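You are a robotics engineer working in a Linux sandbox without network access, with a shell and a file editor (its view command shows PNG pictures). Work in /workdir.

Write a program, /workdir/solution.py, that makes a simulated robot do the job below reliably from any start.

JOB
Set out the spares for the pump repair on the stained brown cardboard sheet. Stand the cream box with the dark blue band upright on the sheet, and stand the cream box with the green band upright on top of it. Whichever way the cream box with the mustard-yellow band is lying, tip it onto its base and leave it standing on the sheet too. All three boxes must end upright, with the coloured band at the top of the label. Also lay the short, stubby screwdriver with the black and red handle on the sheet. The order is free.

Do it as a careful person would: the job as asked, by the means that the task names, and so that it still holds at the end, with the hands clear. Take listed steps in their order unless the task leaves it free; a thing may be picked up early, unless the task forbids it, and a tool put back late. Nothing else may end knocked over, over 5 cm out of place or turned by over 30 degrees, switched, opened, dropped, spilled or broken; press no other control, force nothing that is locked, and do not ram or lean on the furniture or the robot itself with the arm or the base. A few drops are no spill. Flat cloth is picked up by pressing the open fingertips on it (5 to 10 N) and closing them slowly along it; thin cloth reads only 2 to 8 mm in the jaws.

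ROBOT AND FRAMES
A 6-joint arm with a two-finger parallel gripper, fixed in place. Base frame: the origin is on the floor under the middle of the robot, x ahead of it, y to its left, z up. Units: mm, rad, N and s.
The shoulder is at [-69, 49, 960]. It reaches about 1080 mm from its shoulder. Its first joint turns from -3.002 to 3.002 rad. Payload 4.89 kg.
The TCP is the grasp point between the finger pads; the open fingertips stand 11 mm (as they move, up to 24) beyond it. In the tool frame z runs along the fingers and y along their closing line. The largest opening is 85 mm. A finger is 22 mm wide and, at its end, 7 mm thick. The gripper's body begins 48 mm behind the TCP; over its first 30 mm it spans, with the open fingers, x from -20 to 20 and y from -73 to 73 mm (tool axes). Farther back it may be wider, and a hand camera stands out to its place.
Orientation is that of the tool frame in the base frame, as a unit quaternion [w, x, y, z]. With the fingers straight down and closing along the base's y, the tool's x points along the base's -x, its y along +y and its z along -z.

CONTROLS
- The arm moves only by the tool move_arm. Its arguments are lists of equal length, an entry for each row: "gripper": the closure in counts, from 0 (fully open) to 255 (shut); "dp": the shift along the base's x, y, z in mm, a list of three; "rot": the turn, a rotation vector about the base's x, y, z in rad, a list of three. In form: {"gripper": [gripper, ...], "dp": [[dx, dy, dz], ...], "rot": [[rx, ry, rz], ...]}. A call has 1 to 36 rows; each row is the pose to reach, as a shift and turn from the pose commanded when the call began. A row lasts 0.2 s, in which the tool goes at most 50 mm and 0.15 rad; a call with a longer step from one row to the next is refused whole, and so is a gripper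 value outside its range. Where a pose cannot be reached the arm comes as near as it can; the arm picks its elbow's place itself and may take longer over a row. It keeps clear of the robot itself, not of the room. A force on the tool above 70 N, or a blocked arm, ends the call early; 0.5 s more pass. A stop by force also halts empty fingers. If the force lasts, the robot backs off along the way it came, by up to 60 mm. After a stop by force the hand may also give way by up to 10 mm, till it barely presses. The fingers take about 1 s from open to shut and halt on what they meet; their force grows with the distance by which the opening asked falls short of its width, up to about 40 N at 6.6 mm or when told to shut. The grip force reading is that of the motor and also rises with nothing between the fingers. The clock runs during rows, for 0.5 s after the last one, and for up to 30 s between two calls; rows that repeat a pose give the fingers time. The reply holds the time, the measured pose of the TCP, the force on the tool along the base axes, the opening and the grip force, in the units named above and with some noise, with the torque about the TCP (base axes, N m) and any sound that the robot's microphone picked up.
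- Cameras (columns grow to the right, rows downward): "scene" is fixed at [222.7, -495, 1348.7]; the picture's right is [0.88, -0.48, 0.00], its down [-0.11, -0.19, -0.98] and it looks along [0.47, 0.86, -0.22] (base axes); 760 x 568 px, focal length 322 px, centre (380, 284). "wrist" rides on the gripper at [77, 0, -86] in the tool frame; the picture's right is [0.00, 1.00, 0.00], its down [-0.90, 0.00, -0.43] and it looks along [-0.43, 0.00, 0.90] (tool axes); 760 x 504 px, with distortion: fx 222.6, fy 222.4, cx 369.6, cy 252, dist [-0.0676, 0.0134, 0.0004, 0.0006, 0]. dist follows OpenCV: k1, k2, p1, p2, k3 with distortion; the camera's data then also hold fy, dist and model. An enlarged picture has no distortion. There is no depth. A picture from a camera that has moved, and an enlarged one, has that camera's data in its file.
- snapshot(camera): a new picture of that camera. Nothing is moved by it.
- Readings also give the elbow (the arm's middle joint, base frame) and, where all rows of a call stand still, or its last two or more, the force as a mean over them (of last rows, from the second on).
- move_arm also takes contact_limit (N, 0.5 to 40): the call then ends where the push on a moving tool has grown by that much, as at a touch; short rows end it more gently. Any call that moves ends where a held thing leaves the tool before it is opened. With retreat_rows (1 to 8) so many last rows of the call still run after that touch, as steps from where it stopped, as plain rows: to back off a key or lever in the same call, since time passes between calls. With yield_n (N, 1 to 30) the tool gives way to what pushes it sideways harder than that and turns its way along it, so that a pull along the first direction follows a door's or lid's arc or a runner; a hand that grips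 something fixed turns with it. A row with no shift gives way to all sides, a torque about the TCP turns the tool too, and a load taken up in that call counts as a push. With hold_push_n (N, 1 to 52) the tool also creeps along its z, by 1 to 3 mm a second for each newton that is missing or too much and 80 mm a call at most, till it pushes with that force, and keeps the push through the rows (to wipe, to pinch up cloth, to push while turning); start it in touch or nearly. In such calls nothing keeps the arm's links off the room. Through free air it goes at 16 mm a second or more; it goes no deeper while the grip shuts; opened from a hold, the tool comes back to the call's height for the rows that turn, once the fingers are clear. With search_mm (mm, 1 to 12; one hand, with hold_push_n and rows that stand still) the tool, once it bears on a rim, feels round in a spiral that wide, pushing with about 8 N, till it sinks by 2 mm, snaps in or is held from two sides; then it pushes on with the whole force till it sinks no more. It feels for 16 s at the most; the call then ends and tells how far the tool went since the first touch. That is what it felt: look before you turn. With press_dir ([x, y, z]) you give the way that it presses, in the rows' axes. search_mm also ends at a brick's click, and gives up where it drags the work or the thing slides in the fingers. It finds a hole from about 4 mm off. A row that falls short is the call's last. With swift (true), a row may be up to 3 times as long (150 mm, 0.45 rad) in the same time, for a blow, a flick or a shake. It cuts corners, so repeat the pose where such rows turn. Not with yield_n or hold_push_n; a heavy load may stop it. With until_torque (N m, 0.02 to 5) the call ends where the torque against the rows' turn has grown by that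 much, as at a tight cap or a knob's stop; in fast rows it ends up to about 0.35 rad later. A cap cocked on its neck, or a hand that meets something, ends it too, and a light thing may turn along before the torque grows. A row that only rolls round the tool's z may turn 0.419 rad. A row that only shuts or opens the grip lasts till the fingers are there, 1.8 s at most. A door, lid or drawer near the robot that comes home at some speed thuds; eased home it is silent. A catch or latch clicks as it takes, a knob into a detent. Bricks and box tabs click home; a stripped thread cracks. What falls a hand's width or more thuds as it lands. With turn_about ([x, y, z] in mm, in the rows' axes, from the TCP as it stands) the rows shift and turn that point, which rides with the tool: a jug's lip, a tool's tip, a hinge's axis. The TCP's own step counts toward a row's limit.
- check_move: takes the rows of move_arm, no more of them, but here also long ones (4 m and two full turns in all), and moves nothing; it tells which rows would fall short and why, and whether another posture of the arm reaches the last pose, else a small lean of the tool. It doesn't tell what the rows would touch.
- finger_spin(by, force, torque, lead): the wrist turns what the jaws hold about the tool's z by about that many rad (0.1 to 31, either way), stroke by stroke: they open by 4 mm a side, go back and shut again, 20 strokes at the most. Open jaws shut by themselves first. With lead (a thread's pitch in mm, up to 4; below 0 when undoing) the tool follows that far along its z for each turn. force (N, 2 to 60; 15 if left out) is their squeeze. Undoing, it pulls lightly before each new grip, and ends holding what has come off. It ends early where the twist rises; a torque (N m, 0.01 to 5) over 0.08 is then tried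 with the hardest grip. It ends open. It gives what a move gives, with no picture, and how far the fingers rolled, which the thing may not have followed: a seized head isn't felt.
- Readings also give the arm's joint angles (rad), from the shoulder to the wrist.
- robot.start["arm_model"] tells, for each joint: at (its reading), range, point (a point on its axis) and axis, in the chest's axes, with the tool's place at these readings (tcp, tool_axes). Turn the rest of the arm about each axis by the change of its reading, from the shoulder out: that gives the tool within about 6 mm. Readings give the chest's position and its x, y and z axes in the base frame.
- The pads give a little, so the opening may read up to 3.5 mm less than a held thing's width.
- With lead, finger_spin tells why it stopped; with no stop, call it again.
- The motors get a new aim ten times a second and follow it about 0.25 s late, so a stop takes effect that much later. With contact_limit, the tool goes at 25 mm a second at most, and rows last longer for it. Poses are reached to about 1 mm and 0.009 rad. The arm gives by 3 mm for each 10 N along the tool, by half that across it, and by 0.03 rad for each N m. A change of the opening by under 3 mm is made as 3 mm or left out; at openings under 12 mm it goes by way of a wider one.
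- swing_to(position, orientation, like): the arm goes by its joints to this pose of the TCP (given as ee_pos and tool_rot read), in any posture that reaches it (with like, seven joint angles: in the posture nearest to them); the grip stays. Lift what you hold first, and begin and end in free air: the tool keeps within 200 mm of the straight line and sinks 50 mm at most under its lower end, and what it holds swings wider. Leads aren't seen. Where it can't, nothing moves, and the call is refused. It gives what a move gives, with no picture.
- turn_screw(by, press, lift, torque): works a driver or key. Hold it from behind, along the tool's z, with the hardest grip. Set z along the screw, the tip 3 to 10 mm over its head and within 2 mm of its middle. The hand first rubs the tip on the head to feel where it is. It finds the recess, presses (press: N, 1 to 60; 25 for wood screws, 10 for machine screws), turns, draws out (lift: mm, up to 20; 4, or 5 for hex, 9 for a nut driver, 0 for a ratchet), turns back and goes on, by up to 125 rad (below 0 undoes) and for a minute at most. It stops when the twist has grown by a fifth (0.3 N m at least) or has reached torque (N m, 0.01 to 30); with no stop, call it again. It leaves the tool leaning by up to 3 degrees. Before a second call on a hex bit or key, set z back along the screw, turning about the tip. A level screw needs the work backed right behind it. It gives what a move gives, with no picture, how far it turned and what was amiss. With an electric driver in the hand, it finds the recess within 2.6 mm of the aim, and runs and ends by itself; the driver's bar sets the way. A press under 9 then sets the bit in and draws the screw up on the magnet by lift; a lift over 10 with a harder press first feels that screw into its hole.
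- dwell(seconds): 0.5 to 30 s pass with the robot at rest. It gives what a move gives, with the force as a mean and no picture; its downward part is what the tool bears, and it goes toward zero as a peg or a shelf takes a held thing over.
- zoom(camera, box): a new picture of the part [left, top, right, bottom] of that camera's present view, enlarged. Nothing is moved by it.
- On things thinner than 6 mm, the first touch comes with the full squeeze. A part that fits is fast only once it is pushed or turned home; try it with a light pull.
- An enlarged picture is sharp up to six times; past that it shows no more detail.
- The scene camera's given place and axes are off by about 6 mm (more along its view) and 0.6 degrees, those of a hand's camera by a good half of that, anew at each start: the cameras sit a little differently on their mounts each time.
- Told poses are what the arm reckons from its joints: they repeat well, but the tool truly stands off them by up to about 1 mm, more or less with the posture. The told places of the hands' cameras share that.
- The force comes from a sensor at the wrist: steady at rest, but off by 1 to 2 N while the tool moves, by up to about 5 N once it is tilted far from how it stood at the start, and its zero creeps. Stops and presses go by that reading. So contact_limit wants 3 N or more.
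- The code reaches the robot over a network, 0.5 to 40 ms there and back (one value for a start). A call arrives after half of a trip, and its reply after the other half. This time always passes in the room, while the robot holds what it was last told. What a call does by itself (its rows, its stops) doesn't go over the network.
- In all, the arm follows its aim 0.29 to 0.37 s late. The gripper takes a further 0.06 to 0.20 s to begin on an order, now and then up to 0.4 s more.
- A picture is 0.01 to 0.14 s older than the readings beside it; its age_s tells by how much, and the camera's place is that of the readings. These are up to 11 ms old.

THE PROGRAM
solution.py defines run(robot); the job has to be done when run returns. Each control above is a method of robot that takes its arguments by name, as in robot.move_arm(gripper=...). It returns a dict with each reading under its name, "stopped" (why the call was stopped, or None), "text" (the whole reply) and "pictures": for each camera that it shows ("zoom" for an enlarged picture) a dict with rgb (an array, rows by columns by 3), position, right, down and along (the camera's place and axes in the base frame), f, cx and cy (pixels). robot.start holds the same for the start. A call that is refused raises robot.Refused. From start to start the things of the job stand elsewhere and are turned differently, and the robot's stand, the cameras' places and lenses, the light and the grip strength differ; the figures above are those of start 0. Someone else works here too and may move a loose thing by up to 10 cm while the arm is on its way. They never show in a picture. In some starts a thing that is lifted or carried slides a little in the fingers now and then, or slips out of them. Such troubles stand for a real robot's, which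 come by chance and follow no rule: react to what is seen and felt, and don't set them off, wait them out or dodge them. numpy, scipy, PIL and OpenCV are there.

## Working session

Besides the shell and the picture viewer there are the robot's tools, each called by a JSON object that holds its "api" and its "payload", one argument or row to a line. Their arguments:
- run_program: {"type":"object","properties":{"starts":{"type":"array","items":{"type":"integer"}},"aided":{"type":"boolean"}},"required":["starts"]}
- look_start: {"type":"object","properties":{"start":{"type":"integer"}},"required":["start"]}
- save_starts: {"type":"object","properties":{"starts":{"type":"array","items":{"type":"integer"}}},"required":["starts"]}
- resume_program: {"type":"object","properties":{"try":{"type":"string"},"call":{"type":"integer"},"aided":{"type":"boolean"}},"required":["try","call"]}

Start 0 reads:
clock: 0.0
ee_pos: [92.5, 465.3, 1232.9]
tool_rot: [0.0, 0.0, 1.0, 0.0]
force: [0.0, 0.0, 0.0]
moment: [0.0, 0.0, 0.0]
grip_width: 85.3
grasp_force: 0.0
joint angles: [1.21, -0.082, 0.0, 1.417, 1.335, 1.571, 1.21]
elbow: [41.1, -30.1, 1384.1]
chest position: [-0.0, -0.1, 960.0]
chest axes: [[1.0, 0.0, 0.0], [0.0, 1.0, 0.0], [0.0, 0.0, 1.0]]
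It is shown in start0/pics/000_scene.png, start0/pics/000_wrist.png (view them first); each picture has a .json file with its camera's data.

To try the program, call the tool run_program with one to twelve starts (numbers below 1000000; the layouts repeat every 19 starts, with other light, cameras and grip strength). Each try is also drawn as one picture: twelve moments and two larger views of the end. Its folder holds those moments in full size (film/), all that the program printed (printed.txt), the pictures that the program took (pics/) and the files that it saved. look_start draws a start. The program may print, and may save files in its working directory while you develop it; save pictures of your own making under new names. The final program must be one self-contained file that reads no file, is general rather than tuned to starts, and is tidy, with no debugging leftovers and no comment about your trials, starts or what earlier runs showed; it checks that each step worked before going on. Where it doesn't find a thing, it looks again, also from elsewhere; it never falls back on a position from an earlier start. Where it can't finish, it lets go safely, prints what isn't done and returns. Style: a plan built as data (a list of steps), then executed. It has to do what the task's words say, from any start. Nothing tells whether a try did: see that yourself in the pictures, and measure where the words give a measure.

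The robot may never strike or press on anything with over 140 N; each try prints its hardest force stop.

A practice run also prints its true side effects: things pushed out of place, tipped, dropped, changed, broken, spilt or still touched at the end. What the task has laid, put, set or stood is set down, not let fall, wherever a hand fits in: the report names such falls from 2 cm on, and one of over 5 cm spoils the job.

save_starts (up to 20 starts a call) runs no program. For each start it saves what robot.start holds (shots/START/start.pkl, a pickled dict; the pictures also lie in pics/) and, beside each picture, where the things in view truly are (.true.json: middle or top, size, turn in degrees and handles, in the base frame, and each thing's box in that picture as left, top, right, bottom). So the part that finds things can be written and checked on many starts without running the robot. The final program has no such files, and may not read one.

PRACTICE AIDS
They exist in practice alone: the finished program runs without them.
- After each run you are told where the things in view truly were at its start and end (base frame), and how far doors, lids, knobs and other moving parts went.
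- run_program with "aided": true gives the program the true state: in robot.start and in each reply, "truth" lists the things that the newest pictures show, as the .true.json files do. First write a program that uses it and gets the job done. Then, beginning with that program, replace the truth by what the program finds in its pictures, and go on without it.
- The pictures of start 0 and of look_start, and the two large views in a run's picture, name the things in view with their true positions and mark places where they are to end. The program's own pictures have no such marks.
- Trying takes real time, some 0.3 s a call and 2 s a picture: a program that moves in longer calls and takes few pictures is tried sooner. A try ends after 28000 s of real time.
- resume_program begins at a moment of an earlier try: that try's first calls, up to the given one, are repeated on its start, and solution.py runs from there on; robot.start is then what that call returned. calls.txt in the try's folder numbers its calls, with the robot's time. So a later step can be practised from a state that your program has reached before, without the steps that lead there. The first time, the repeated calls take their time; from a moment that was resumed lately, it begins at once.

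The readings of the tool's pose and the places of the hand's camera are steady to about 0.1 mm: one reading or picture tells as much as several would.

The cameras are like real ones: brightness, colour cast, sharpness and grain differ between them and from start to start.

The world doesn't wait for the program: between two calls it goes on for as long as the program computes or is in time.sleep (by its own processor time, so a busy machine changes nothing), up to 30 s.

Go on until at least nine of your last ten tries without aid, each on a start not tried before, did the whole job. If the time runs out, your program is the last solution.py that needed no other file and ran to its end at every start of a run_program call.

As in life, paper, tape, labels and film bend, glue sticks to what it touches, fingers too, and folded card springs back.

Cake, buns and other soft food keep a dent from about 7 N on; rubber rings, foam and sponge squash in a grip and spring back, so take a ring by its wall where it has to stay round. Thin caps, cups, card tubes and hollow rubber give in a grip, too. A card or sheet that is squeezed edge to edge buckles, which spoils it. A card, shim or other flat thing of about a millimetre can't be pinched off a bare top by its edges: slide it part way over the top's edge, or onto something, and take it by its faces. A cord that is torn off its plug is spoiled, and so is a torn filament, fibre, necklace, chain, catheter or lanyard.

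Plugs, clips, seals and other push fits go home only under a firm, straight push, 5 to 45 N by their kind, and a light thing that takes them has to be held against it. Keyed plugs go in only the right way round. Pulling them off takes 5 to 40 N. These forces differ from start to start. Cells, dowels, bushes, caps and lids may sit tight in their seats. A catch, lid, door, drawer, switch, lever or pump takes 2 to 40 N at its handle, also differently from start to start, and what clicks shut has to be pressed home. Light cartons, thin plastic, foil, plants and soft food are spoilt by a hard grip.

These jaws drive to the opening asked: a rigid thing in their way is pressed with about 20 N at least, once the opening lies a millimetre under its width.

```bash
cd /workdir; ls -laR . | head -50; cat start0/pics/*.json; nproc; free -g; python3 -c "import cv2, numpy, scipy; print(cv2.__version__, numpy.__version__, scipy.__version__)"
```

```text
.:
total 16
drwxr-xr-x  4 agent agent 4096 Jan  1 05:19 .
drwxr-xr-x 22 root  root  4096 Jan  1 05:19 ..
drwxr-xr-x  2 agent agent 4096 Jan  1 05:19 pics
drwxr-xr-x  3 agent agent 4096 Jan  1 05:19 start0

./pics:
total 8
drwxr-xr-x 2 agent agent 4096 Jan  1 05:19 .
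drwxr-xr-x 4 agent agent 4096 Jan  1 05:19 ..

./start0:
total 12
drwxr-xr-x 3 agent agent 4096 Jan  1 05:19 .
drwxr-xr-x 4 agent agent 4096 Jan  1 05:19 ..
drwxr-xr-x 2 agent agent 4096 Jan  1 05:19 pics

./start0/pics:
total 1156
drwxr-xr-x 2 agent agent   4096 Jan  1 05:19 .
drwxr-xr-x 3 agent agent   4096 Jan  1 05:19 ..
-rw-r--r-- 1 agent agent    196 Jan  1  1970 000_scene.json
-rw-r--r-- 1 agent agent 575333 Jan  1  1970 000_scene.png
-rw-r--r-- 1 agent agent    267 Jan  1  1970 000_wrist.json
-rw-r--r-- 1 agent agent 587213 Jan  1  1970 000_wrist.png
{"position": [222.7, -495.0, 1348.7], "right": [0.878, -0.4787, 0.0], "down": [-0.1051, -0.1927, -0.9756], "along": [0.4671, 0.8566, -0.2195], "f": 322.3, "cx": 380.0, "cy": 284.0, "age_s": 0.091}{"position": [15.7, 465.7, 1319.5], "right": [0.0005, 1.0, 0.0002], "down": [0.9028, -0.0006, 0.4301], "along": [0.4301, 0.0, -0.9028], "f": 222.6, "cx": 369.6, "cy": 252.0, "fy": 222.4, "dist": [-0.0676, 0.0134, 0.0004, 0.0006, 0], "model": "radial", "age_s": 0.082}2
               total        used        free      shared  buff/cache   available
Mem:               3           0           3           0           0           3
Swap:              0           0           0
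4.12.0 2.3.5 1.16.1
```

View /workdir/start0/pics/000_scene.png

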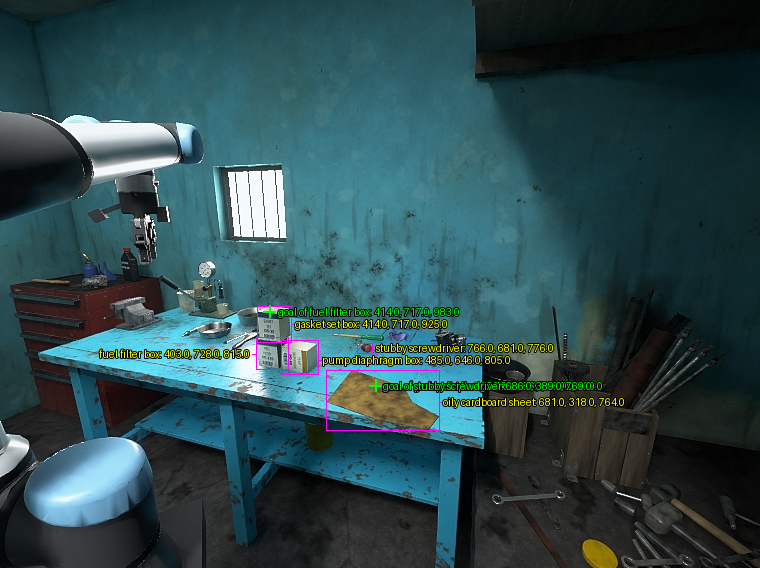

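View /workdir/start0/pics/000_wrist.png

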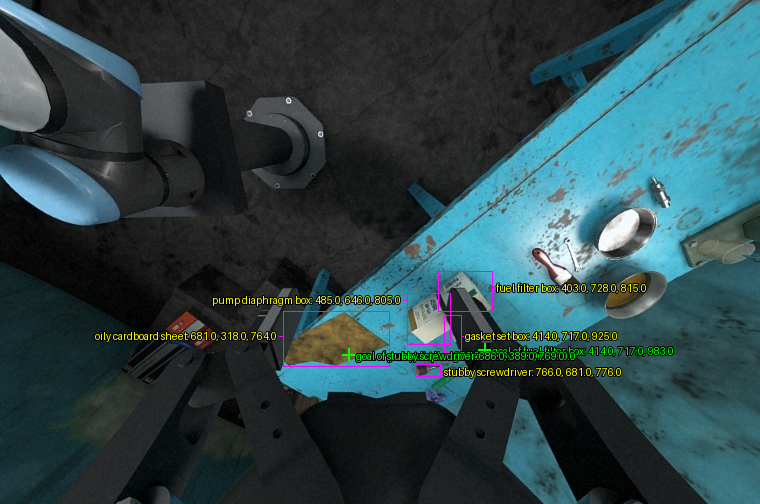

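{"api": "save_starts", "payload": {
  "starts": [0,1,2,3,4,5,6,7,8,9,10,11,12,13,14,15,16,17,18]
}}

```text
shots/0: start.pkl, pics/000_scene.true.json, pics/000_wrist.true.json
shots/1: start.pkl, pics/000_scene.true.json, pics/000_wrist.true.json
shots/2: start.pkl, pics/000_scene.true.json, pics/000_wrist.true.json
shots/3: start.pkl, pics/000_scene.true.json, pics/000_wrist.true.json
shots/4: start.pkl, pics/000_scene.true.json, pics/000_wrist.true.json
shots/5: start.pkl, pics/000_scene.true.json, pics/000_wrist.true.json
shots/6: start.pkl, pics/000_scene.true.json, pics/000_wrist.true.json
shots/7: start.pkl, pics/000_scene.true.json, pics/000_wrist.true.json
shots/8: start.pkl, pics/000_scene.true.json, pics/000_wrist.true.json
shots/9: start.pkl, pics/000_scene.true.json, pics/000_wrist.true.json
shots/10: start.pkl, pics/000_scene.true.json, pics/000_wrist.true.json
shots/11: start.pkl, pics/000_scene.true.json, pics/000_wrist.true.json
shots/12: start.pkl, pics/000_scene.true.json, pics/000_wrist.true.json
shots/13: start.pkl, pics/000_scene.true.json, pics/000_wrist.true.json
shots/14: start.pkl, pics/000_scene.true.json, pics/000_wrist.true.json
shots/15: start.pkl, pics/000_scene.true.json, pics/000_wrist.true.json
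shots/16: start.pkl, pics/000_scene.true.json, pics/000_wrist.true.json
shots/17: start.pkl, pics/000_scene.true.json, pics/000_wrist.true.json
shots/18: start.pkl, pics/000_scene.true.json, pics/000_wrist.true.json
```

```bash
cd /workdir; ls shots/0 shots/0/pics; cat shots/0/pics/000_scene.true.json; echo; python3 -c "
import pickle
d=pickle.load(open('shots/0/start.pkl','rb'))
for k,v in d.items():
    if k=='pictures':
        for c,p in v.items(): print(c,{a:(b if a!='rgb' else b.shape) for a,b in p.items()})
    else: print(k,v)
"
```

```text
shots/0:
pics
start.pkl

shots/0/pics:
000_scene.json
000_scene.png
000_scene.true.json
000_wrist.json
000_wrist.png
000_wrist.true.json
{"time_s": 0.0, "things": [{"name": "gasket set box", "centre": [414.0, 717.0, 925.0], "size": [90.0, 70.0, 110.0], "yaw": -45.0, "tilt": 0, "foot_top_z": [870.0, 980.0], "box": [257, 306, 291, 342]}, {"name": "oily cardboard sheet", "centre": [681.0, 318.0, 764.0], "size": [345.0, 257.0, 4.0], "yaw": -45.0, "tilt": 1, "foot_top_z": [760.0, 768.0], "box": [326, 370, 439, 430]}, {"name": "fuel filter box", "centre": [403.0, 728.0, 815.0], "size": [90.0, 70.0, 110.0], "yaw": -45.0, "tilt": 0, "foot_top_z": [760.0, 870.0], "box": [256, 337, 288, 369]}, {"name": "pump diaphragm box", "centre": [485.0, 646.0, 805.0], "size": [90.0, 70.0, 110.0], "yaw": -47.0, "tilt": 90, "foot_top_z": [760.0, 850.0], "box": [281, 340, 318, 374]}, {"name": "stubby screwdriver", "centre": [766.0, 681.0, 776.0], "size": [95.0, 36.0, 33.0], "yaw": 100.0, "tilt": 0, "foot_top_z": [760.0, 793.0], "handles": [[770.0, 655.0, 776.0]], "box": [357, 343, 372, 353]}]}
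stopped None
text clock: 0.0
ee_pos: [92.5, 465.3, 1232.9]
tool_rot: [0.0, 0.0, 1.0, 0.0]
force: [0.0, 0.0, 0.0]
moment: [0.0, 0.0, 0.0]
grip_width: 85.3
grasp_force: 0.0
joint angles: [1.21, -0.082, 0.0, 1.417, 1.335, 1.571, 1.21]
elbow: [41.1, -30.1, 1384.1]
chest position: [-0.0, -0.1, 960.0]
chest axes: [[1.0, 0.0, 0.0], [0.0, 1.0, 0.0], [0.0, 0.0, 1.0]]
clock 0.0
ee_pos [92.5, 465.3, 1232.9]
tool_rot [0.0, 0.0, 1.0, 0.0]
force [0.0, 0.0, 0.0]
moment [0.0, 0.0, 0.0]
grip_width 85.3
grasp_force 0.0
joint angles [1.21, -0.082, 0.0, 1.417, 1.335, 1.571, 1.21]
elbow [41.1, -30.1, 1384.1]
chest position [-0.0, -0.1, 960.0]
chest axes [[1.0, 0.0, 0.0], [0.0, 1.0, 0.0], [0.0, 0.0, 1.0]]
scene {'position': array([ 222.7, -495. , 1348.7]), 'right': array([ 0.878 , -0.4787,  0.    ]), 'down': array([-0.1051, -0.1927, -0.9756]), 'along': array([ 0.4671,  0.8566, -0.2195]), 'f': 322.3, 'cx': 380.0, 'cy': 284.0, 'age_s': 0.091, 'rgb': (568, 760, 3)}
wrist {'position': array([  15.7,  465.7, 1319.5]), 'right': array([5.e-04, 1.e+00, 2.e-04]), 'down': array([ 9.028e-01, -6.000e-04,  4.301e-01]), 'along': array([ 0.4301,  0.    , -0.9028]), 'f': 222.6, 'cx': 369.6, 'cy': 252.0, 'fy': 222.4, 'dist': array([-0.0676,  0.0134,  0.0004,  0.0006,  0.    ]), 'model': 'radial', 'age_s': 0.082, 'rgb': (504, 760, 3)}
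arm_model {'at': [1.20951, -0.08133, 0.0, 1.41651, 1.33518, 1.57062, 1.20951], 'range': [[-2.96706, 2.96706], [-1.65806, 1.95477], [0.0, 0.0], [0.03491, 2.86234], [-1.15192, 4.76475], [-2.96706, 2.96706], [-3.05433, 3.05433]], 'point': [[60.0, 0.0, 0.0], [-69.1, 48.8, 0.0], [-69.1, 48.8, 0.0], [41.3, -29.8, 423.6], [176.0, 326.8, 515.0], [57.2, 371.7, 515.0], [92.5, 465.2, 415.0]], 'axis': [[0.0, 0.0, 1.0], [-0.9355, 0.3534, 0.0], [0.0, 0.0, 0.0], [-0.9355, 0.3534, 0.0], [0.9355, -0.3534, 0.0], [-0.3534, -0.9355, 0.0002], [-0.0002, -0.0001, -1.0]], 'slides': [False, False, False, False, False, False, False], 'tcp': [92.5, 465.2, 273.0], 'tool_axes': [[-1.0, 0.0, 0.0002], [0.0, 1.0, -0.0001], [-0.0002, -0.0001, -1.0]]}
```

```bash
cd /workdir; python3 -c "
import pickle,json
for s in range(19):
    d=pickle.load(open(f'shots/{s}/start.pkl','rb'))
    print('==',s,d['ee_pos'],d['tool_rot'],d['chest position'],d['joint angles'],d['pictures']['scene']['position'],d['pictures']['scene']['along'],d['pictures']['scene']['f'],d['pictures']['wrist']['f'], d['arm_model']['point'][:2])
    T={}
    for c in ('scene','wrist'):
        for t in json.load(open(f'shots/{s}/pics/000_{c}.true.json'))['things']: T[t['name']]=t
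    for n in sorted(T):
        t=T[n]; print('   ',n,t['centre'],t['size'],t['yaw'],t['tilt'],t['foot_top_z'],t.get('handles',''))
"
python3 -c "
from PIL import Image
import numpy as np
W=Image.new('RGB',(760*3,568*2))
for k in range(4):
  W=Image.new('RGB',(760*3,568*2))
  for i in range(6):
    s=k*6+i
    if s<19: W.paste(Image.open(f'/workdir/shots/{s}/pics/000_scene.png'),(760*(i%3),568*(i//3)))
  W.save(f'/tmp/m{k}.png')
"
```

```text
== 0 [92.5, 465.3, 1232.9] [0.0, 0.0, 1.0, 0.0] [-0.0, -0.1, 960.0] [1.21, -0.082, 0.0, 1.417, 1.335, 1.571, 1.21] [ 222.7 -495.  1348.7] [ 0.4671  0.8566 -0.2195] 322.3 222.6 [[60.0, 0.0, 0.0], [-69.1, 48.8, 0.0]]
    fuel filter box [403.0, 728.0, 815.0] [90.0, 70.0, 110.0] -45.0 0 [760.0, 870.0] 
    gasket set box [414.0, 717.0, 925.0] [90.0, 70.0, 110.0] -45.0 0 [870.0, 980.0] 
    oily cardboard sheet [681.0, 318.0, 764.0] [345.0, 257.0, 4.0] -45.0 1 [760.0, 768.0] 
    pump diaphragm box [485.0, 646.0, 805.0] [90.0, 70.0, 110.0] -47.0 90 [760.0, 850.0] 
    stubby screwdriver [766.0, 681.0, 776.0] [95.0, 36.0, 33.0] 100.0 0 [760.0, 793.0] [[770.0, 655.0, 776.0]]
== 1 [473.3, 33.1, 1271.4] [-0.001, 0.001, 1.0, 0.0] [0.1, 0.1, 960.0] [-0.25, -0.178, 0.0, 1.396, 1.216, 1.571, -0.248] [  53.8 -496.8 1506.8] [ 0.6399  0.539  -0.5477] 304.4 222.6 [[60.0, 0.0, 0.0], [94.1, 133.7, 0.0]]
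    fuel filter box [261.0, 587.0, 815.0] [90.0, 70.0, 110.0] -45.0 0 [760.0, 870.0] 
    gasket set box [273.0, 576.0, 925.0] [90.0, 70.0, 110.0] -45.0 0 [870.0, 980.0] 
    oily cardboard sheet [539.0, 176.0, 764.0] [345.0, 257.0, 4.0] -45.0 1 [760.0, 768.0] 
    pump diaphragm box [344.0, 505.0, 805.0] [90.0, 70.0, 110.0] -47.0 90 [760.0, 850.0] 
    stubby screwdriver [734.0, 442.0, 776.0] [95.0, 36.0, 33.0] 26.0 0 [760.0, 793.0] [[711.0, 430.0, 776.0]]
== 2 [86.5, 378.7, 1253.6] [-0.001, 0.0, 1.0, 0.0] [-0.2, -0.1, 960.1] [1.14, -0.276, 0.0, 1.517, 1.241, 1.571, 1.14] [ 223.2 -645.2 1348.8] [ 0.5598  0.8045 -0.1988] 296.8 222.6 [[60.0, 0.0, 0.0], [-65.4, 57.7, 0.0]]
    fuel filter box [403.0, 587.0, 815.0] [90.0, 70.0, 110.0] -45.0 0 [760.0, 870.0] 
    gasket set box [414.0, 576.0, 925.0] [90.0, 70.0, 110.0] -45.0 0 [870.0, 980.0] 
    oily cardboard sheet [681.0, 176.0, 764.0] [345.0, 257.0, 4.0] -45.0 1 [760.0, 768.0] 
    pump diaphragm box [485.0, 505.0, 805.0] [90.0, 70.0, 110.0] -47.0 90 [760.0, 850.0] 
    stubby screwdriver [609.0, 445.0, 776.0] [95.0, 36.0, 33.0] 68.0 0 [760.0, 793.0] [[599.0, 421.0, 776.0]]
== 3 [388.1, 12.5, 1300.0] [0.001, -0.001, 1.0, -0.001] [0.0, 0.1, 960.1] [-0.382, -0.354, 0.0, 1.438, 1.087, 1.571, -0.382] [ 219.8 -645.3 1506.6] [-0.0245  0.8136 -0.581 ] 373.4 222.6 [[60.0, 0.0, 0.0], [111.5, 128.0, 0.0]]
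    fuel filter box [403.0, 658.0, 815.0] [90.0, 70.0, 110.0] -45.0 0 [760.0, 870.0] 
    gasket set box [414.0, 646.0, 925.0] [90.0, 70.0, 110.0] -45.0 0 [870.0, 980.0] 
    oily cardboard sheet [681.0, 247.0, 764.0] [345.0, 257.0, 4.0] -45.0 1 [760.0, 768.0] 
    pump diaphragm box [485.0, 576.0, 805.0] [90.0, 70.0, 110.0] -47.0 90 [760.0, 850.0] 
    stubby screwdriver [664.0, 678.0, 776.0] [95.0, 36.0, 33.0] 40.0 0 [760.0, 793.0] [[644.0, 662.0, 776.0]]
== 4 [454.5, 96.8, 1236.8] [0.0, 0.0, 1.0, 0.0] [0.0, 0.0, 960.1] [-0.096, -0.223, 0.0, 1.524, 1.3, 1.571, -0.096] [ 223.7 -496.6 1506.9] [ 0.6207  0.5804 -0.5271] 377.3 222.6 [[60.0, 0.0, 0.0], [73.2, 137.4, 0.0]]
    fuel filter box [403.0, 587.0, 815.0] [90.0, 70.0, 110.0] -45.0 0 [760.0, 870.0] 
    gasket set box [414.0, 576.0, 925.0] [90.0, 70.0, 110.0] -45.0 0 [870.0, 980.0] 
    oily cardboard sheet [681.0, 176.0, 764.0] [345.0, 257.0, 4.0] -45.0 1 [760.0, 768.0] 
    pump diaphragm box [485.0, 505.0, 805.0] [90.0, 70.0, 110.0] -47.0 90 [760.0, 850.0] 
    stubby screwdriver [671.0, 630.0, 776.0] [95.0, 36.0, 33.0] -89.0 0 [760.0, 793.0] [[670.0, 656.0, 776.0]]
== 5 [222.3, 318.1, 1296.4] [0.0, 0.0, 1.0, 0.0] [0.1, 0.0, 960.0] [0.716, -0.29, 0.0, 1.408, 1.119, 1.571, 0.716] [  53.6 -645.3 1349.9] [ 0.6004  0.7992 -0.0277] 316.4 222.6 [[60.0, 0.0, 0.0], [-30.5, 104.2, 0.0]]
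    fuel filter box [403.0, 728.0, 815.0] [90.0, 70.0, 110.0] -45.0 0 [760.0, 870.0] 
    gasket set box [414.0, 717.0, 925.0] [90.0, 70.0, 110.0] -45.0 0 [870.0, 980.0] 
    oily cardboard sheet [681.0, 318.0, 764.0] [345.0, 257.0, 4.0] -45.0 1 [760.0, 768.0] 
    pump diaphragm box [485.0, 646.0, 805.0] [90.0, 70.0, 110.0] -47.0 90 [760.0, 850.0] 
    stubby screwdriver [797.0, 514.0, 776.0] [95.0, 36.0, 33.0] -3.0 0 [760.0, 793.0] [[771.0, 515.0, 776.0]]
== 6 [198.0, 333.6, 1299.3] [0.0, 0.0, 1.0, -0.001] [-0.1, 0.0, 960.0] [0.799, -0.278, 0.0, 1.391, 1.114, 1.573, 0.799] [ 220.1 -494.6 1347.7] [ 0.0183  0.9213 -0.3883] 324.3 222.6 [[60.0, 0.0, 0.0], [-38.9, 96.3, 0.0]]
    fuel filter box [297.0, 552.0, 815.0] [90.0, 70.0, 110.0] -45.0 0 [760.0, 870.0] 
    gasket set box [308.0, 540.0, 925.0] [90.0, 70.0, 110.0] -45.0 0 [870.0, 980.0] 
    oily cardboard sheet [575.0, 141.0, 764.0] [345.0, 257.0, 4.0] -45.0 1 [760.0, 768.0] 
    pump diaphragm box [379.0, 469.0, 805.0] [90.0, 70.0, 110.0] -47.0 90 [760.0, 850.0] 
    stubby screwdriver [597.0, 490.0, 776.0] [95.0, 36.0, 33.0] -111.0 0 [760.0, 793.0] [[606.0, 515.0, 776.0]]
== 7 [559.8, 32.4, 1214.3] [0.0, -0.001, 1.0, -0.001] [-0.1, -0.1, 960.1] [-0.206, -0.007, 0.0, 1.395, 1.389, 1.573, -0.208] [ 219.6 -494.9 1507.3] [-0.0624  0.883  -0.4652] 345.7 222.6 [[60.0, 0.0, 0.0], [88.2, 135.1, 0.0]]
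    fuel filter box [367.0, 622.0, 815.0] [90.0, 70.0, 110.0] -45.0 0 [760.0, 870.0] 
    gasket set box [379.0, 611.0, 925.0] [90.0, 70.0, 110.0] -45.0 0 [870.0, 980.0] 
    oily cardboard sheet [645.0, 212.0, 764.0] [345.0, 257.0, 4.0] -45.0 1 [760.0, 768.0] 
    pump diaphragm box [450.0, 540.0, 805.0] [90.0, 70.0, 110.0] -47.0 90 [760.0, 850.0] 
    stubby screwdriver [826.0, 445.0, 776.0] [95.0, 36.0, 33.0] -173.0 0 [760.0, 793.0] [[852.0, 448.0, 776.0]]
== 8 [435.7, 111.5, 1298.9] [0.0, -0.001, 1.0, 0.0] [0.1, -0.1, 960.1] [-0.061, -0.208, 0.0, 1.342, 1.136, 1.571, -0.061] [ 224.3 -496.7 1347.7] [ 0.7335  0.5537 -0.3943] 286.0 222.6 [[60.0, 0.0, 0.0], [68.3, 137.7, 0.0]]
    fuel filter box [438.0, 622.0, 815.0] [90.0, 70.0, 110.0] -45.0 0 [760.0, 870.0] 
    gasket set box [449.0, 611.0, 925.0] [90.0, 70.0, 110.0] -45.0 0 [870.0, 980.0] 
    oily cardboard sheet [716.0, 212.0, 764.0] [345.0, 257.0, 4.0] -45.0 1 [760.0, 768.0] 
    pump diaphragm box [521.0, 540.0, 805.0] [90.0, 70.0, 110.0] -47.0 90 [760.0, 850.0] 
    stubby screwdriver [875.0, 471.0, 776.0] [95.0, 36.0, 33.0] 144.0 0 [760.0, 793.0] [[896.0, 456.0, 776.0]]
== 9 [120.0, 458.9, 1213.8] [0.0, 0.001, 1.0, -0.001] [0.1, -0.2, 959.9] [1.147, -0.099, 0.0, 1.482, 1.382, 1.573, 1.148] [ 397.9 -645.5 1506.9] [-0.3717  0.7654 -0.5253] 331.9 222.6 [[60.0, 0.0, 0.0], [-65.8, 56.7, 0.0]]
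    fuel filter box [332.0, 728.0, 815.0] [90.0, 70.0, 110.0] -45.0 0 [760.0, 870.0] 
    gasket set box [344.0, 717.0, 925.0] [90.0, 70.0, 110.0] -45.0 0 [870.0, 980.0] 
    oily cardboard sheet [610.0, 318.0, 764.0] [345.0, 257.0, 4.0] -45.0 1 [760.0, 768.0] 
    pump diaphragm box [415.0, 646.0, 805.0] [90.0, 70.0, 110.0] -47.0 90 [760.0, 850.0] 
    stubby screwdriver [564.0, 702.0, 776.0] [95.0, 36.0, 33.0] 15.0 0 [760.0, 793.0] [[538.0, 696.0, 776.0]]
== 10 [353.5, 160.2, 1281.5] [0.0, 0.0, 1.0, 0.0] [-0.1, -0.1, 960.0] [0.087, -0.358, 0.0, 1.494, 1.134, 1.571, 0.087] [ 223.9 -646.4 1507.6] [ 0.672   0.6161 -0.4108] 313.5 222.6 [[60.0, 0.0, 0.0], [48.0, 137.5, 0.0]]
    fuel filter box [403.0, 728.0, 815.0] [90.0, 70.0, 110.0] -45.0 0 [760.0, 870.0] 
    gasket set box [414.0, 717.0, 925.0] [90.0, 70.0, 110.0] -45.0 0 [870.0, 980.0] 
    oily cardboard sheet [681.0, 318.0, 764.0] [345.0, 257.0, 4.0] -45.0 1 [760.0, 768.0] 
    pump diaphragm box [485.0, 646.0, 805.0] [90.0, 70.0, 110.0] -47.0 90 [760.0, 850.0] 
    stubby screwdriver [656.0, 593.0, 776.0] [95.0, 36.0, 33.0] -64.0 0 [760.0, 793.0] [[645.0, 616.0, 776.0]]
== 11 [83.2, 378.9, 1286.9] [0.002, -0.001, 1.0, 0.0] [-0.0, 0.3, 959.9] [1.15, -0.248, 0.0, 1.407, 1.161, 1.573, 1.15] [ 399.4 -644.4 1348.4] [-0.1015  0.9567 -0.2727] 301.3 222.6 [[60.0, 0.0, 0.0], [-66.0, 56.3, 0.0]]
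    fuel filter box [297.0, 693.0, 815.0] [90.0, 70.0, 110.0] -45.0 0 [760.0, 870.0] 
    gasket set box [308.0, 682.0, 925.0] [90.0, 70.0, 110.0] -45.0 0 [870.0, 980.0] 
    oily cardboard sheet [575.0, 282.0, 764.0] [345.0, 257.0, 4.0] -45.0 1 [760.0, 768.0] 
    pump diaphragm box [379.0, 611.0, 805.0] [90.0, 70.0, 110.0] -47.0 90 [760.0, 850.0] 
    stubby screwdriver [567.0, 610.0, 776.0] [95.0, 36.0, 33.0] 66.0 0 [760.0, 793.0] [[556.0, 586.0, 776.0]]
== 12 [295.4, 251.9, 1274.9] [0.0, -0.001, 1.0, 0.0] [-0.1, -0.0, 960.0] [0.421, -0.34, 0.0, 1.501, 1.161, 1.571, 0.419] [ 221.8 -494.8 1347.9] [ 0.302   0.8856 -0.3528] 373.7 222.6 [[60.0, 0.0, 0.0], [3.8, 126.0, 0.0]]
    fuel filter box [367.0, 693.0, 815.0] [90.0, 70.0, 110.0] -45.0 0 [760.0, 870.0] 
    gasket set box [379.0, 682.0, 925.0] [90.0, 70.0, 110.0] -45.0 0 [870.0, 980.0] 
    oily cardboard sheet [645.0, 282.0, 764.0] [345.0, 257.0, 4.0] -45.0 1 [760.0, 768.0] 
    pump diaphragm box [450.0, 611.0, 805.0] [90.0, 70.0, 110.0] -47.0 90 [760.0, 850.0] 
    stubby screwdriver [720.0, 691.0, 776.0] [95.0, 36.0, 33.0] 169.0 0 [760.0, 793.0] [[746.0, 686.0, 776.0]]
== 13 [364.7, 250.9, 1237.8] [0.001, 0.0, 1.0, -0.001] [0.1, 0.0, 960.1] [0.344, -0.251, 0.0, 1.543, 1.292, 1.574, 0.344] [ 400.4 -494.7 1347.5] [ 0.0621  0.9005 -0.4304] 332.0 222.6 [[60.0, 0.0, 0.0], [13.5, 129.9, 0.0]]
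    fuel filter box [332.0, 587.0, 815.0] [90.0, 70.0, 110.0] -45.0 0 [760.0, 870.0] 
    gasket set box [344.0, 576.0, 925.0] [90.0, 70.0, 110.0] -45.0 0 [870.0, 980.0] 
    oily cardboard sheet [610.0, 176.0, 764.0] [345.0, 257.0, 4.0] -45.0 1 [760.0, 768.0] 
    pump diaphragm box [415.0, 505.0, 805.0] [90.0, 70.0, 110.0] -47.0 90 [760.0, 850.0] 
    stubby screwdriver [663.0, 451.0, 776.0] [95.0, 36.0, 33.0] -150.0 0 [760.0, 793.0] [[686.0, 464.0, 776.0]]
== 14 [371.6, 111.7, 1308.5] [0.001, 0.0, 1.0, -0.001] [0.0, 0.2, 960.2] [-0.072, -0.339, 0.0, 1.405, 1.068, 1.573, -0.072] [  53.6 -496.4 1507.1] [ 0.6103  0.6172 -0.4966] 342.5 222.6 [[60.0, 0.0, 0.0], [69.9, 137.6, 0.0]]
    fuel filter box [367.0, 552.0, 815.0] [90.0, 70.0, 110.0] -45.0 0 [760.0, 870.0] 
    gasket set box [379.0, 540.0, 925.0] [90.0, 70.0, 110.0] -45.0 0 [870.0, 980.0] 
    oily cardboard sheet [645.0, 141.0, 764.0] [345.0, 257.0, 4.0] -45.0 1 [760.0, 768.0] 
    pump diaphragm box [450.0, 470.0, 805.0] [90.0, 70.0, 110.0] -47.0 90 [760.0, 850.0] 
    stubby screwdriver [631.0, 538.0, 776.0] [95.0, 36.0, 33.0] -14.0 0 [760.0, 793.0] [[605.0, 544.0, 776.0]]
== 15 [456.3, 127.6, 1233.5] [-0.001, 0.0, 1.0, 0.0] [-0.1, -0.0, 959.9] [-0.017, -0.201, 0.0, 1.517, 1.314, 1.571, -0.016] [  53.2 -645.4 1348.1] [ 0.555   0.7697 -0.3155] 381.6 222.6 [[60.0, 0.0, 0.0], [62.3, 138.0, 0.0]]
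    fuel filter box [332.0, 587.0, 815.0] [90.0, 70.0, 110.0] -45.0 0 [760.0, 870.0] 
    gasket set box [343.0, 576.0, 925.0] [90.0, 70.0, 110.0] -45.0 0 [870.0, 980.0] 
    oily cardboard sheet [610.0, 176.0, 764.0] [345.0, 257.0, 4.0] -45.0 1 [760.0, 768.0] 
    pump diaphragm box [415.0, 505.0, 805.0] [90.0, 70.0, 110.0] -47.0 90 [760.0, 850.0] 
    stubby screwdriver [652.0, 501.0, 776.0] [95.0, 36.0, 33.0] 122.0 0 [760.0, 793.0] [[666.0, 479.0, 776.0]]
== 16 [431.5, 196.1, 1272.5] [-0.001, 0.0, 1.0, 0.001] [-0.1, 0.0, 959.9] [0.159, -0.164, 0.0, 1.382, 1.216, 1.569, 0.159] [ 402.7 -645.5 1347.4] [ 0.4525  0.771  -0.448 ] 344.6 222.6 [[60.0, 0.0, 0.0], [38.1, 136.2, 0.0]]
    fuel filter box [403.0, 587.0, 815.0] [90.0, 70.0, 110.0] -45.0 0 [760.0, 870.0] 
    gasket set box [414.0, 576.0, 925.0] [90.0, 70.0, 110.0] -45.0 0 [870.0, 980.0] 
    oily cardboard sheet [681.0, 176.0, 764.0] [345.0, 257.0, 4.0] -45.0 1 [760.0, 768.0] 
    pump diaphragm box [485.0, 505.0, 805.0] [90.0, 70.0, 110.0] -47.0 90 [760.0, 850.0] 
    stubby screwdriver [708.0, 453.0, 776.0] [95.0, 36.0, 33.0] 62.0 0 [760.0, 793.0] [[696.0, 430.0, 776.0]]
== 17 [454.0, 204.8, 1254.4] [0.001, 0.0, 1.0, 0.0] [0.1, -0.1, 959.9] [0.173, -0.122, 0.0, 1.396, 1.276, 1.571, 0.173] [  52.9 -645.  1509. ] [ 0.5003  0.85   -0.1651] 300.4 222.6 [[60.0, 0.0, 0.0], [36.2, 135.9, 0.0]]
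    fuel filter box [297.0, 622.0, 815.0] [90.0, 70.0, 110.0] -45.0 0 [760.0, 870.0] 
    gasket set box [308.0, 611.0, 925.0] [90.0, 70.0, 110.0] -45.0 0 [870.0, 980.0] 
    oily cardboard sheet [575.0, 212.0, 764.0] [345.0, 257.0, 4.0] -45.0 1 [760.0, 768.0] 
    pump diaphragm box [379.0, 540.0, 805.0] [90.0, 70.0, 110.0] -47.0 90 [760.0, 850.0] 
    stubby screwdriver [637.0, 637.0, 776.0] [95.0, 36.0, 33.0] 157.0 0 [760.0, 793.0] [[661.0, 627.0, 776.0]]
== 18 [400.1, 316.2, 1201.7] [0.0, 0.0, 1.0, 0.0] [-0.1, -0.1, 960.1] [0.456, -0.101, 0.0, 1.515, 1.415, 1.571, 0.456] [  52.8 -495.2 1348.1] [ 0.486   0.8147 -0.3164] 334.7 222.6 [[60.0, 0.0, 0.0], [-0.8, 123.9, 0.0]]
    fuel filter box [403.0, 587.0, 815.0] [90.0, 70.0, 110.0] -45.0 0 [760.0, 870.0] 
    gasket set box [414.0, 576.0, 925.0] [90.0, 70.0, 110.0] -45.0 0 [870.0, 980.0] 
    oily cardboard sheet [681.0, 176.0, 764.0] [345.0, 257.0, 4.0] -45.0 1 [760.0, 768.0] 
    pump diaphragm box [485.0, 505.0, 805.0] [90.0, 70.0, 110.0] -47.0 90 [760.0, 850.0] 
    stubby screwdriver [881.0, 491.0, 776.0] [95.0, 36.0, 33.0] -25.0 0 [760.0, 793.0] [[857.0, 501.0, 776.0]]
```

View /tmp/m0.png

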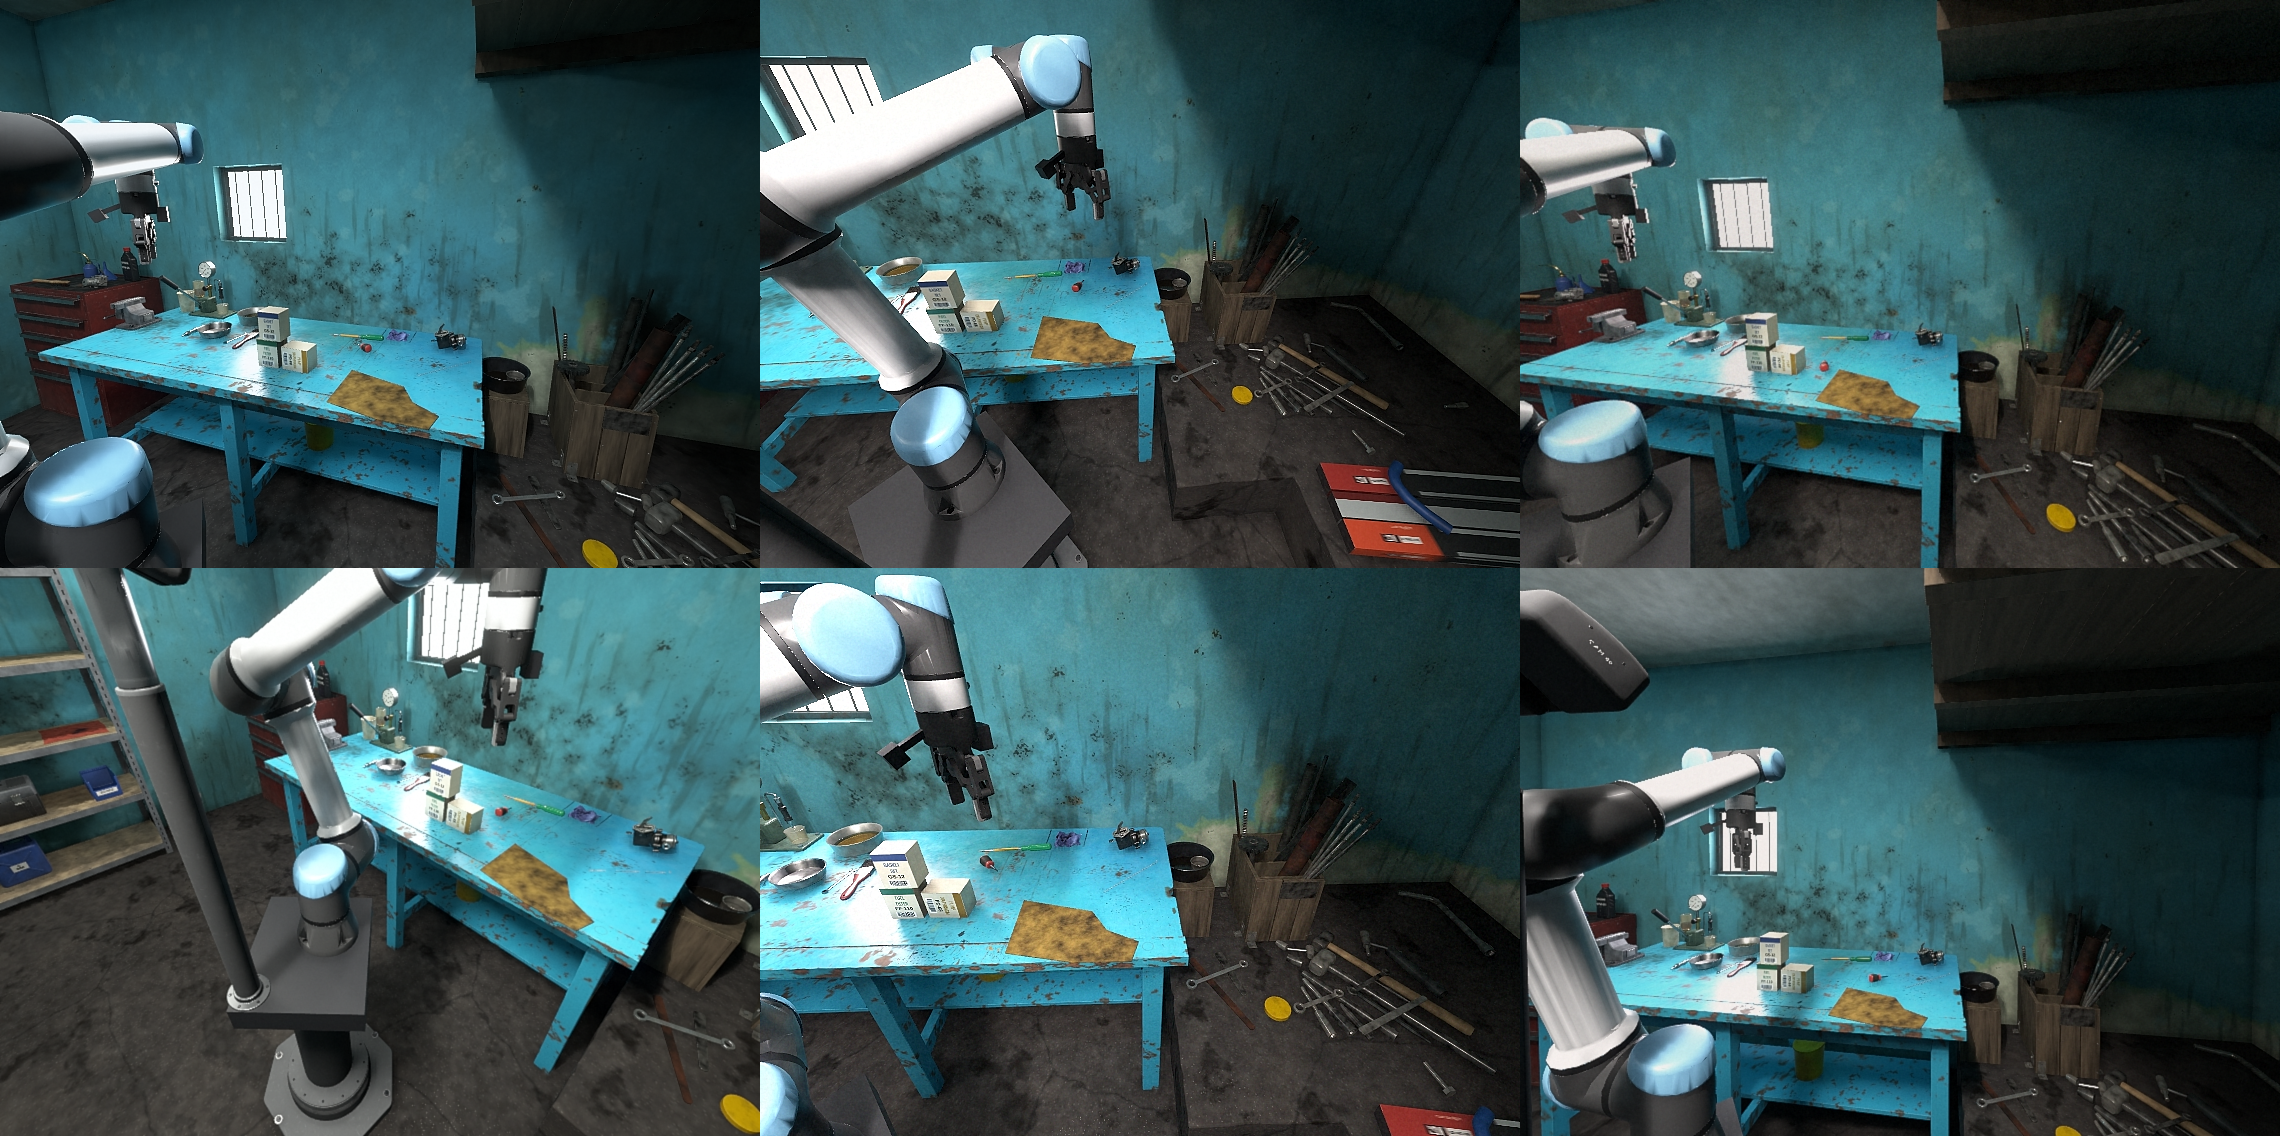

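```bash
cd /workdir; python3 -c "
from PIL import Image
import numpy as np, json
W=Image.new('RGB',(500*4,300*5))
for s in range(19):
    T=json.load(open(f'shots/{s}/pics/000_scene.true.json'))['things']
    b=np.array([t['box'] for t in T]); l,t=b[:,0].min()-25,b[:,1].min()-15; r,bb=b[:,2].max()+25,b[:,3].max()+15
    w=max(r-l,(bb-t)*5/3); 
    im=Image.open(f'shots/{s}/pics/000_scene.png').crop((l,t,l+w,t+w*3/5)).resize((500,300),Image.LANCZOS)
    W.paste(im,(500*(s%4),300*(s//4)))
W.save('/tmp/m.png')
"
```

```text
(no output)
```

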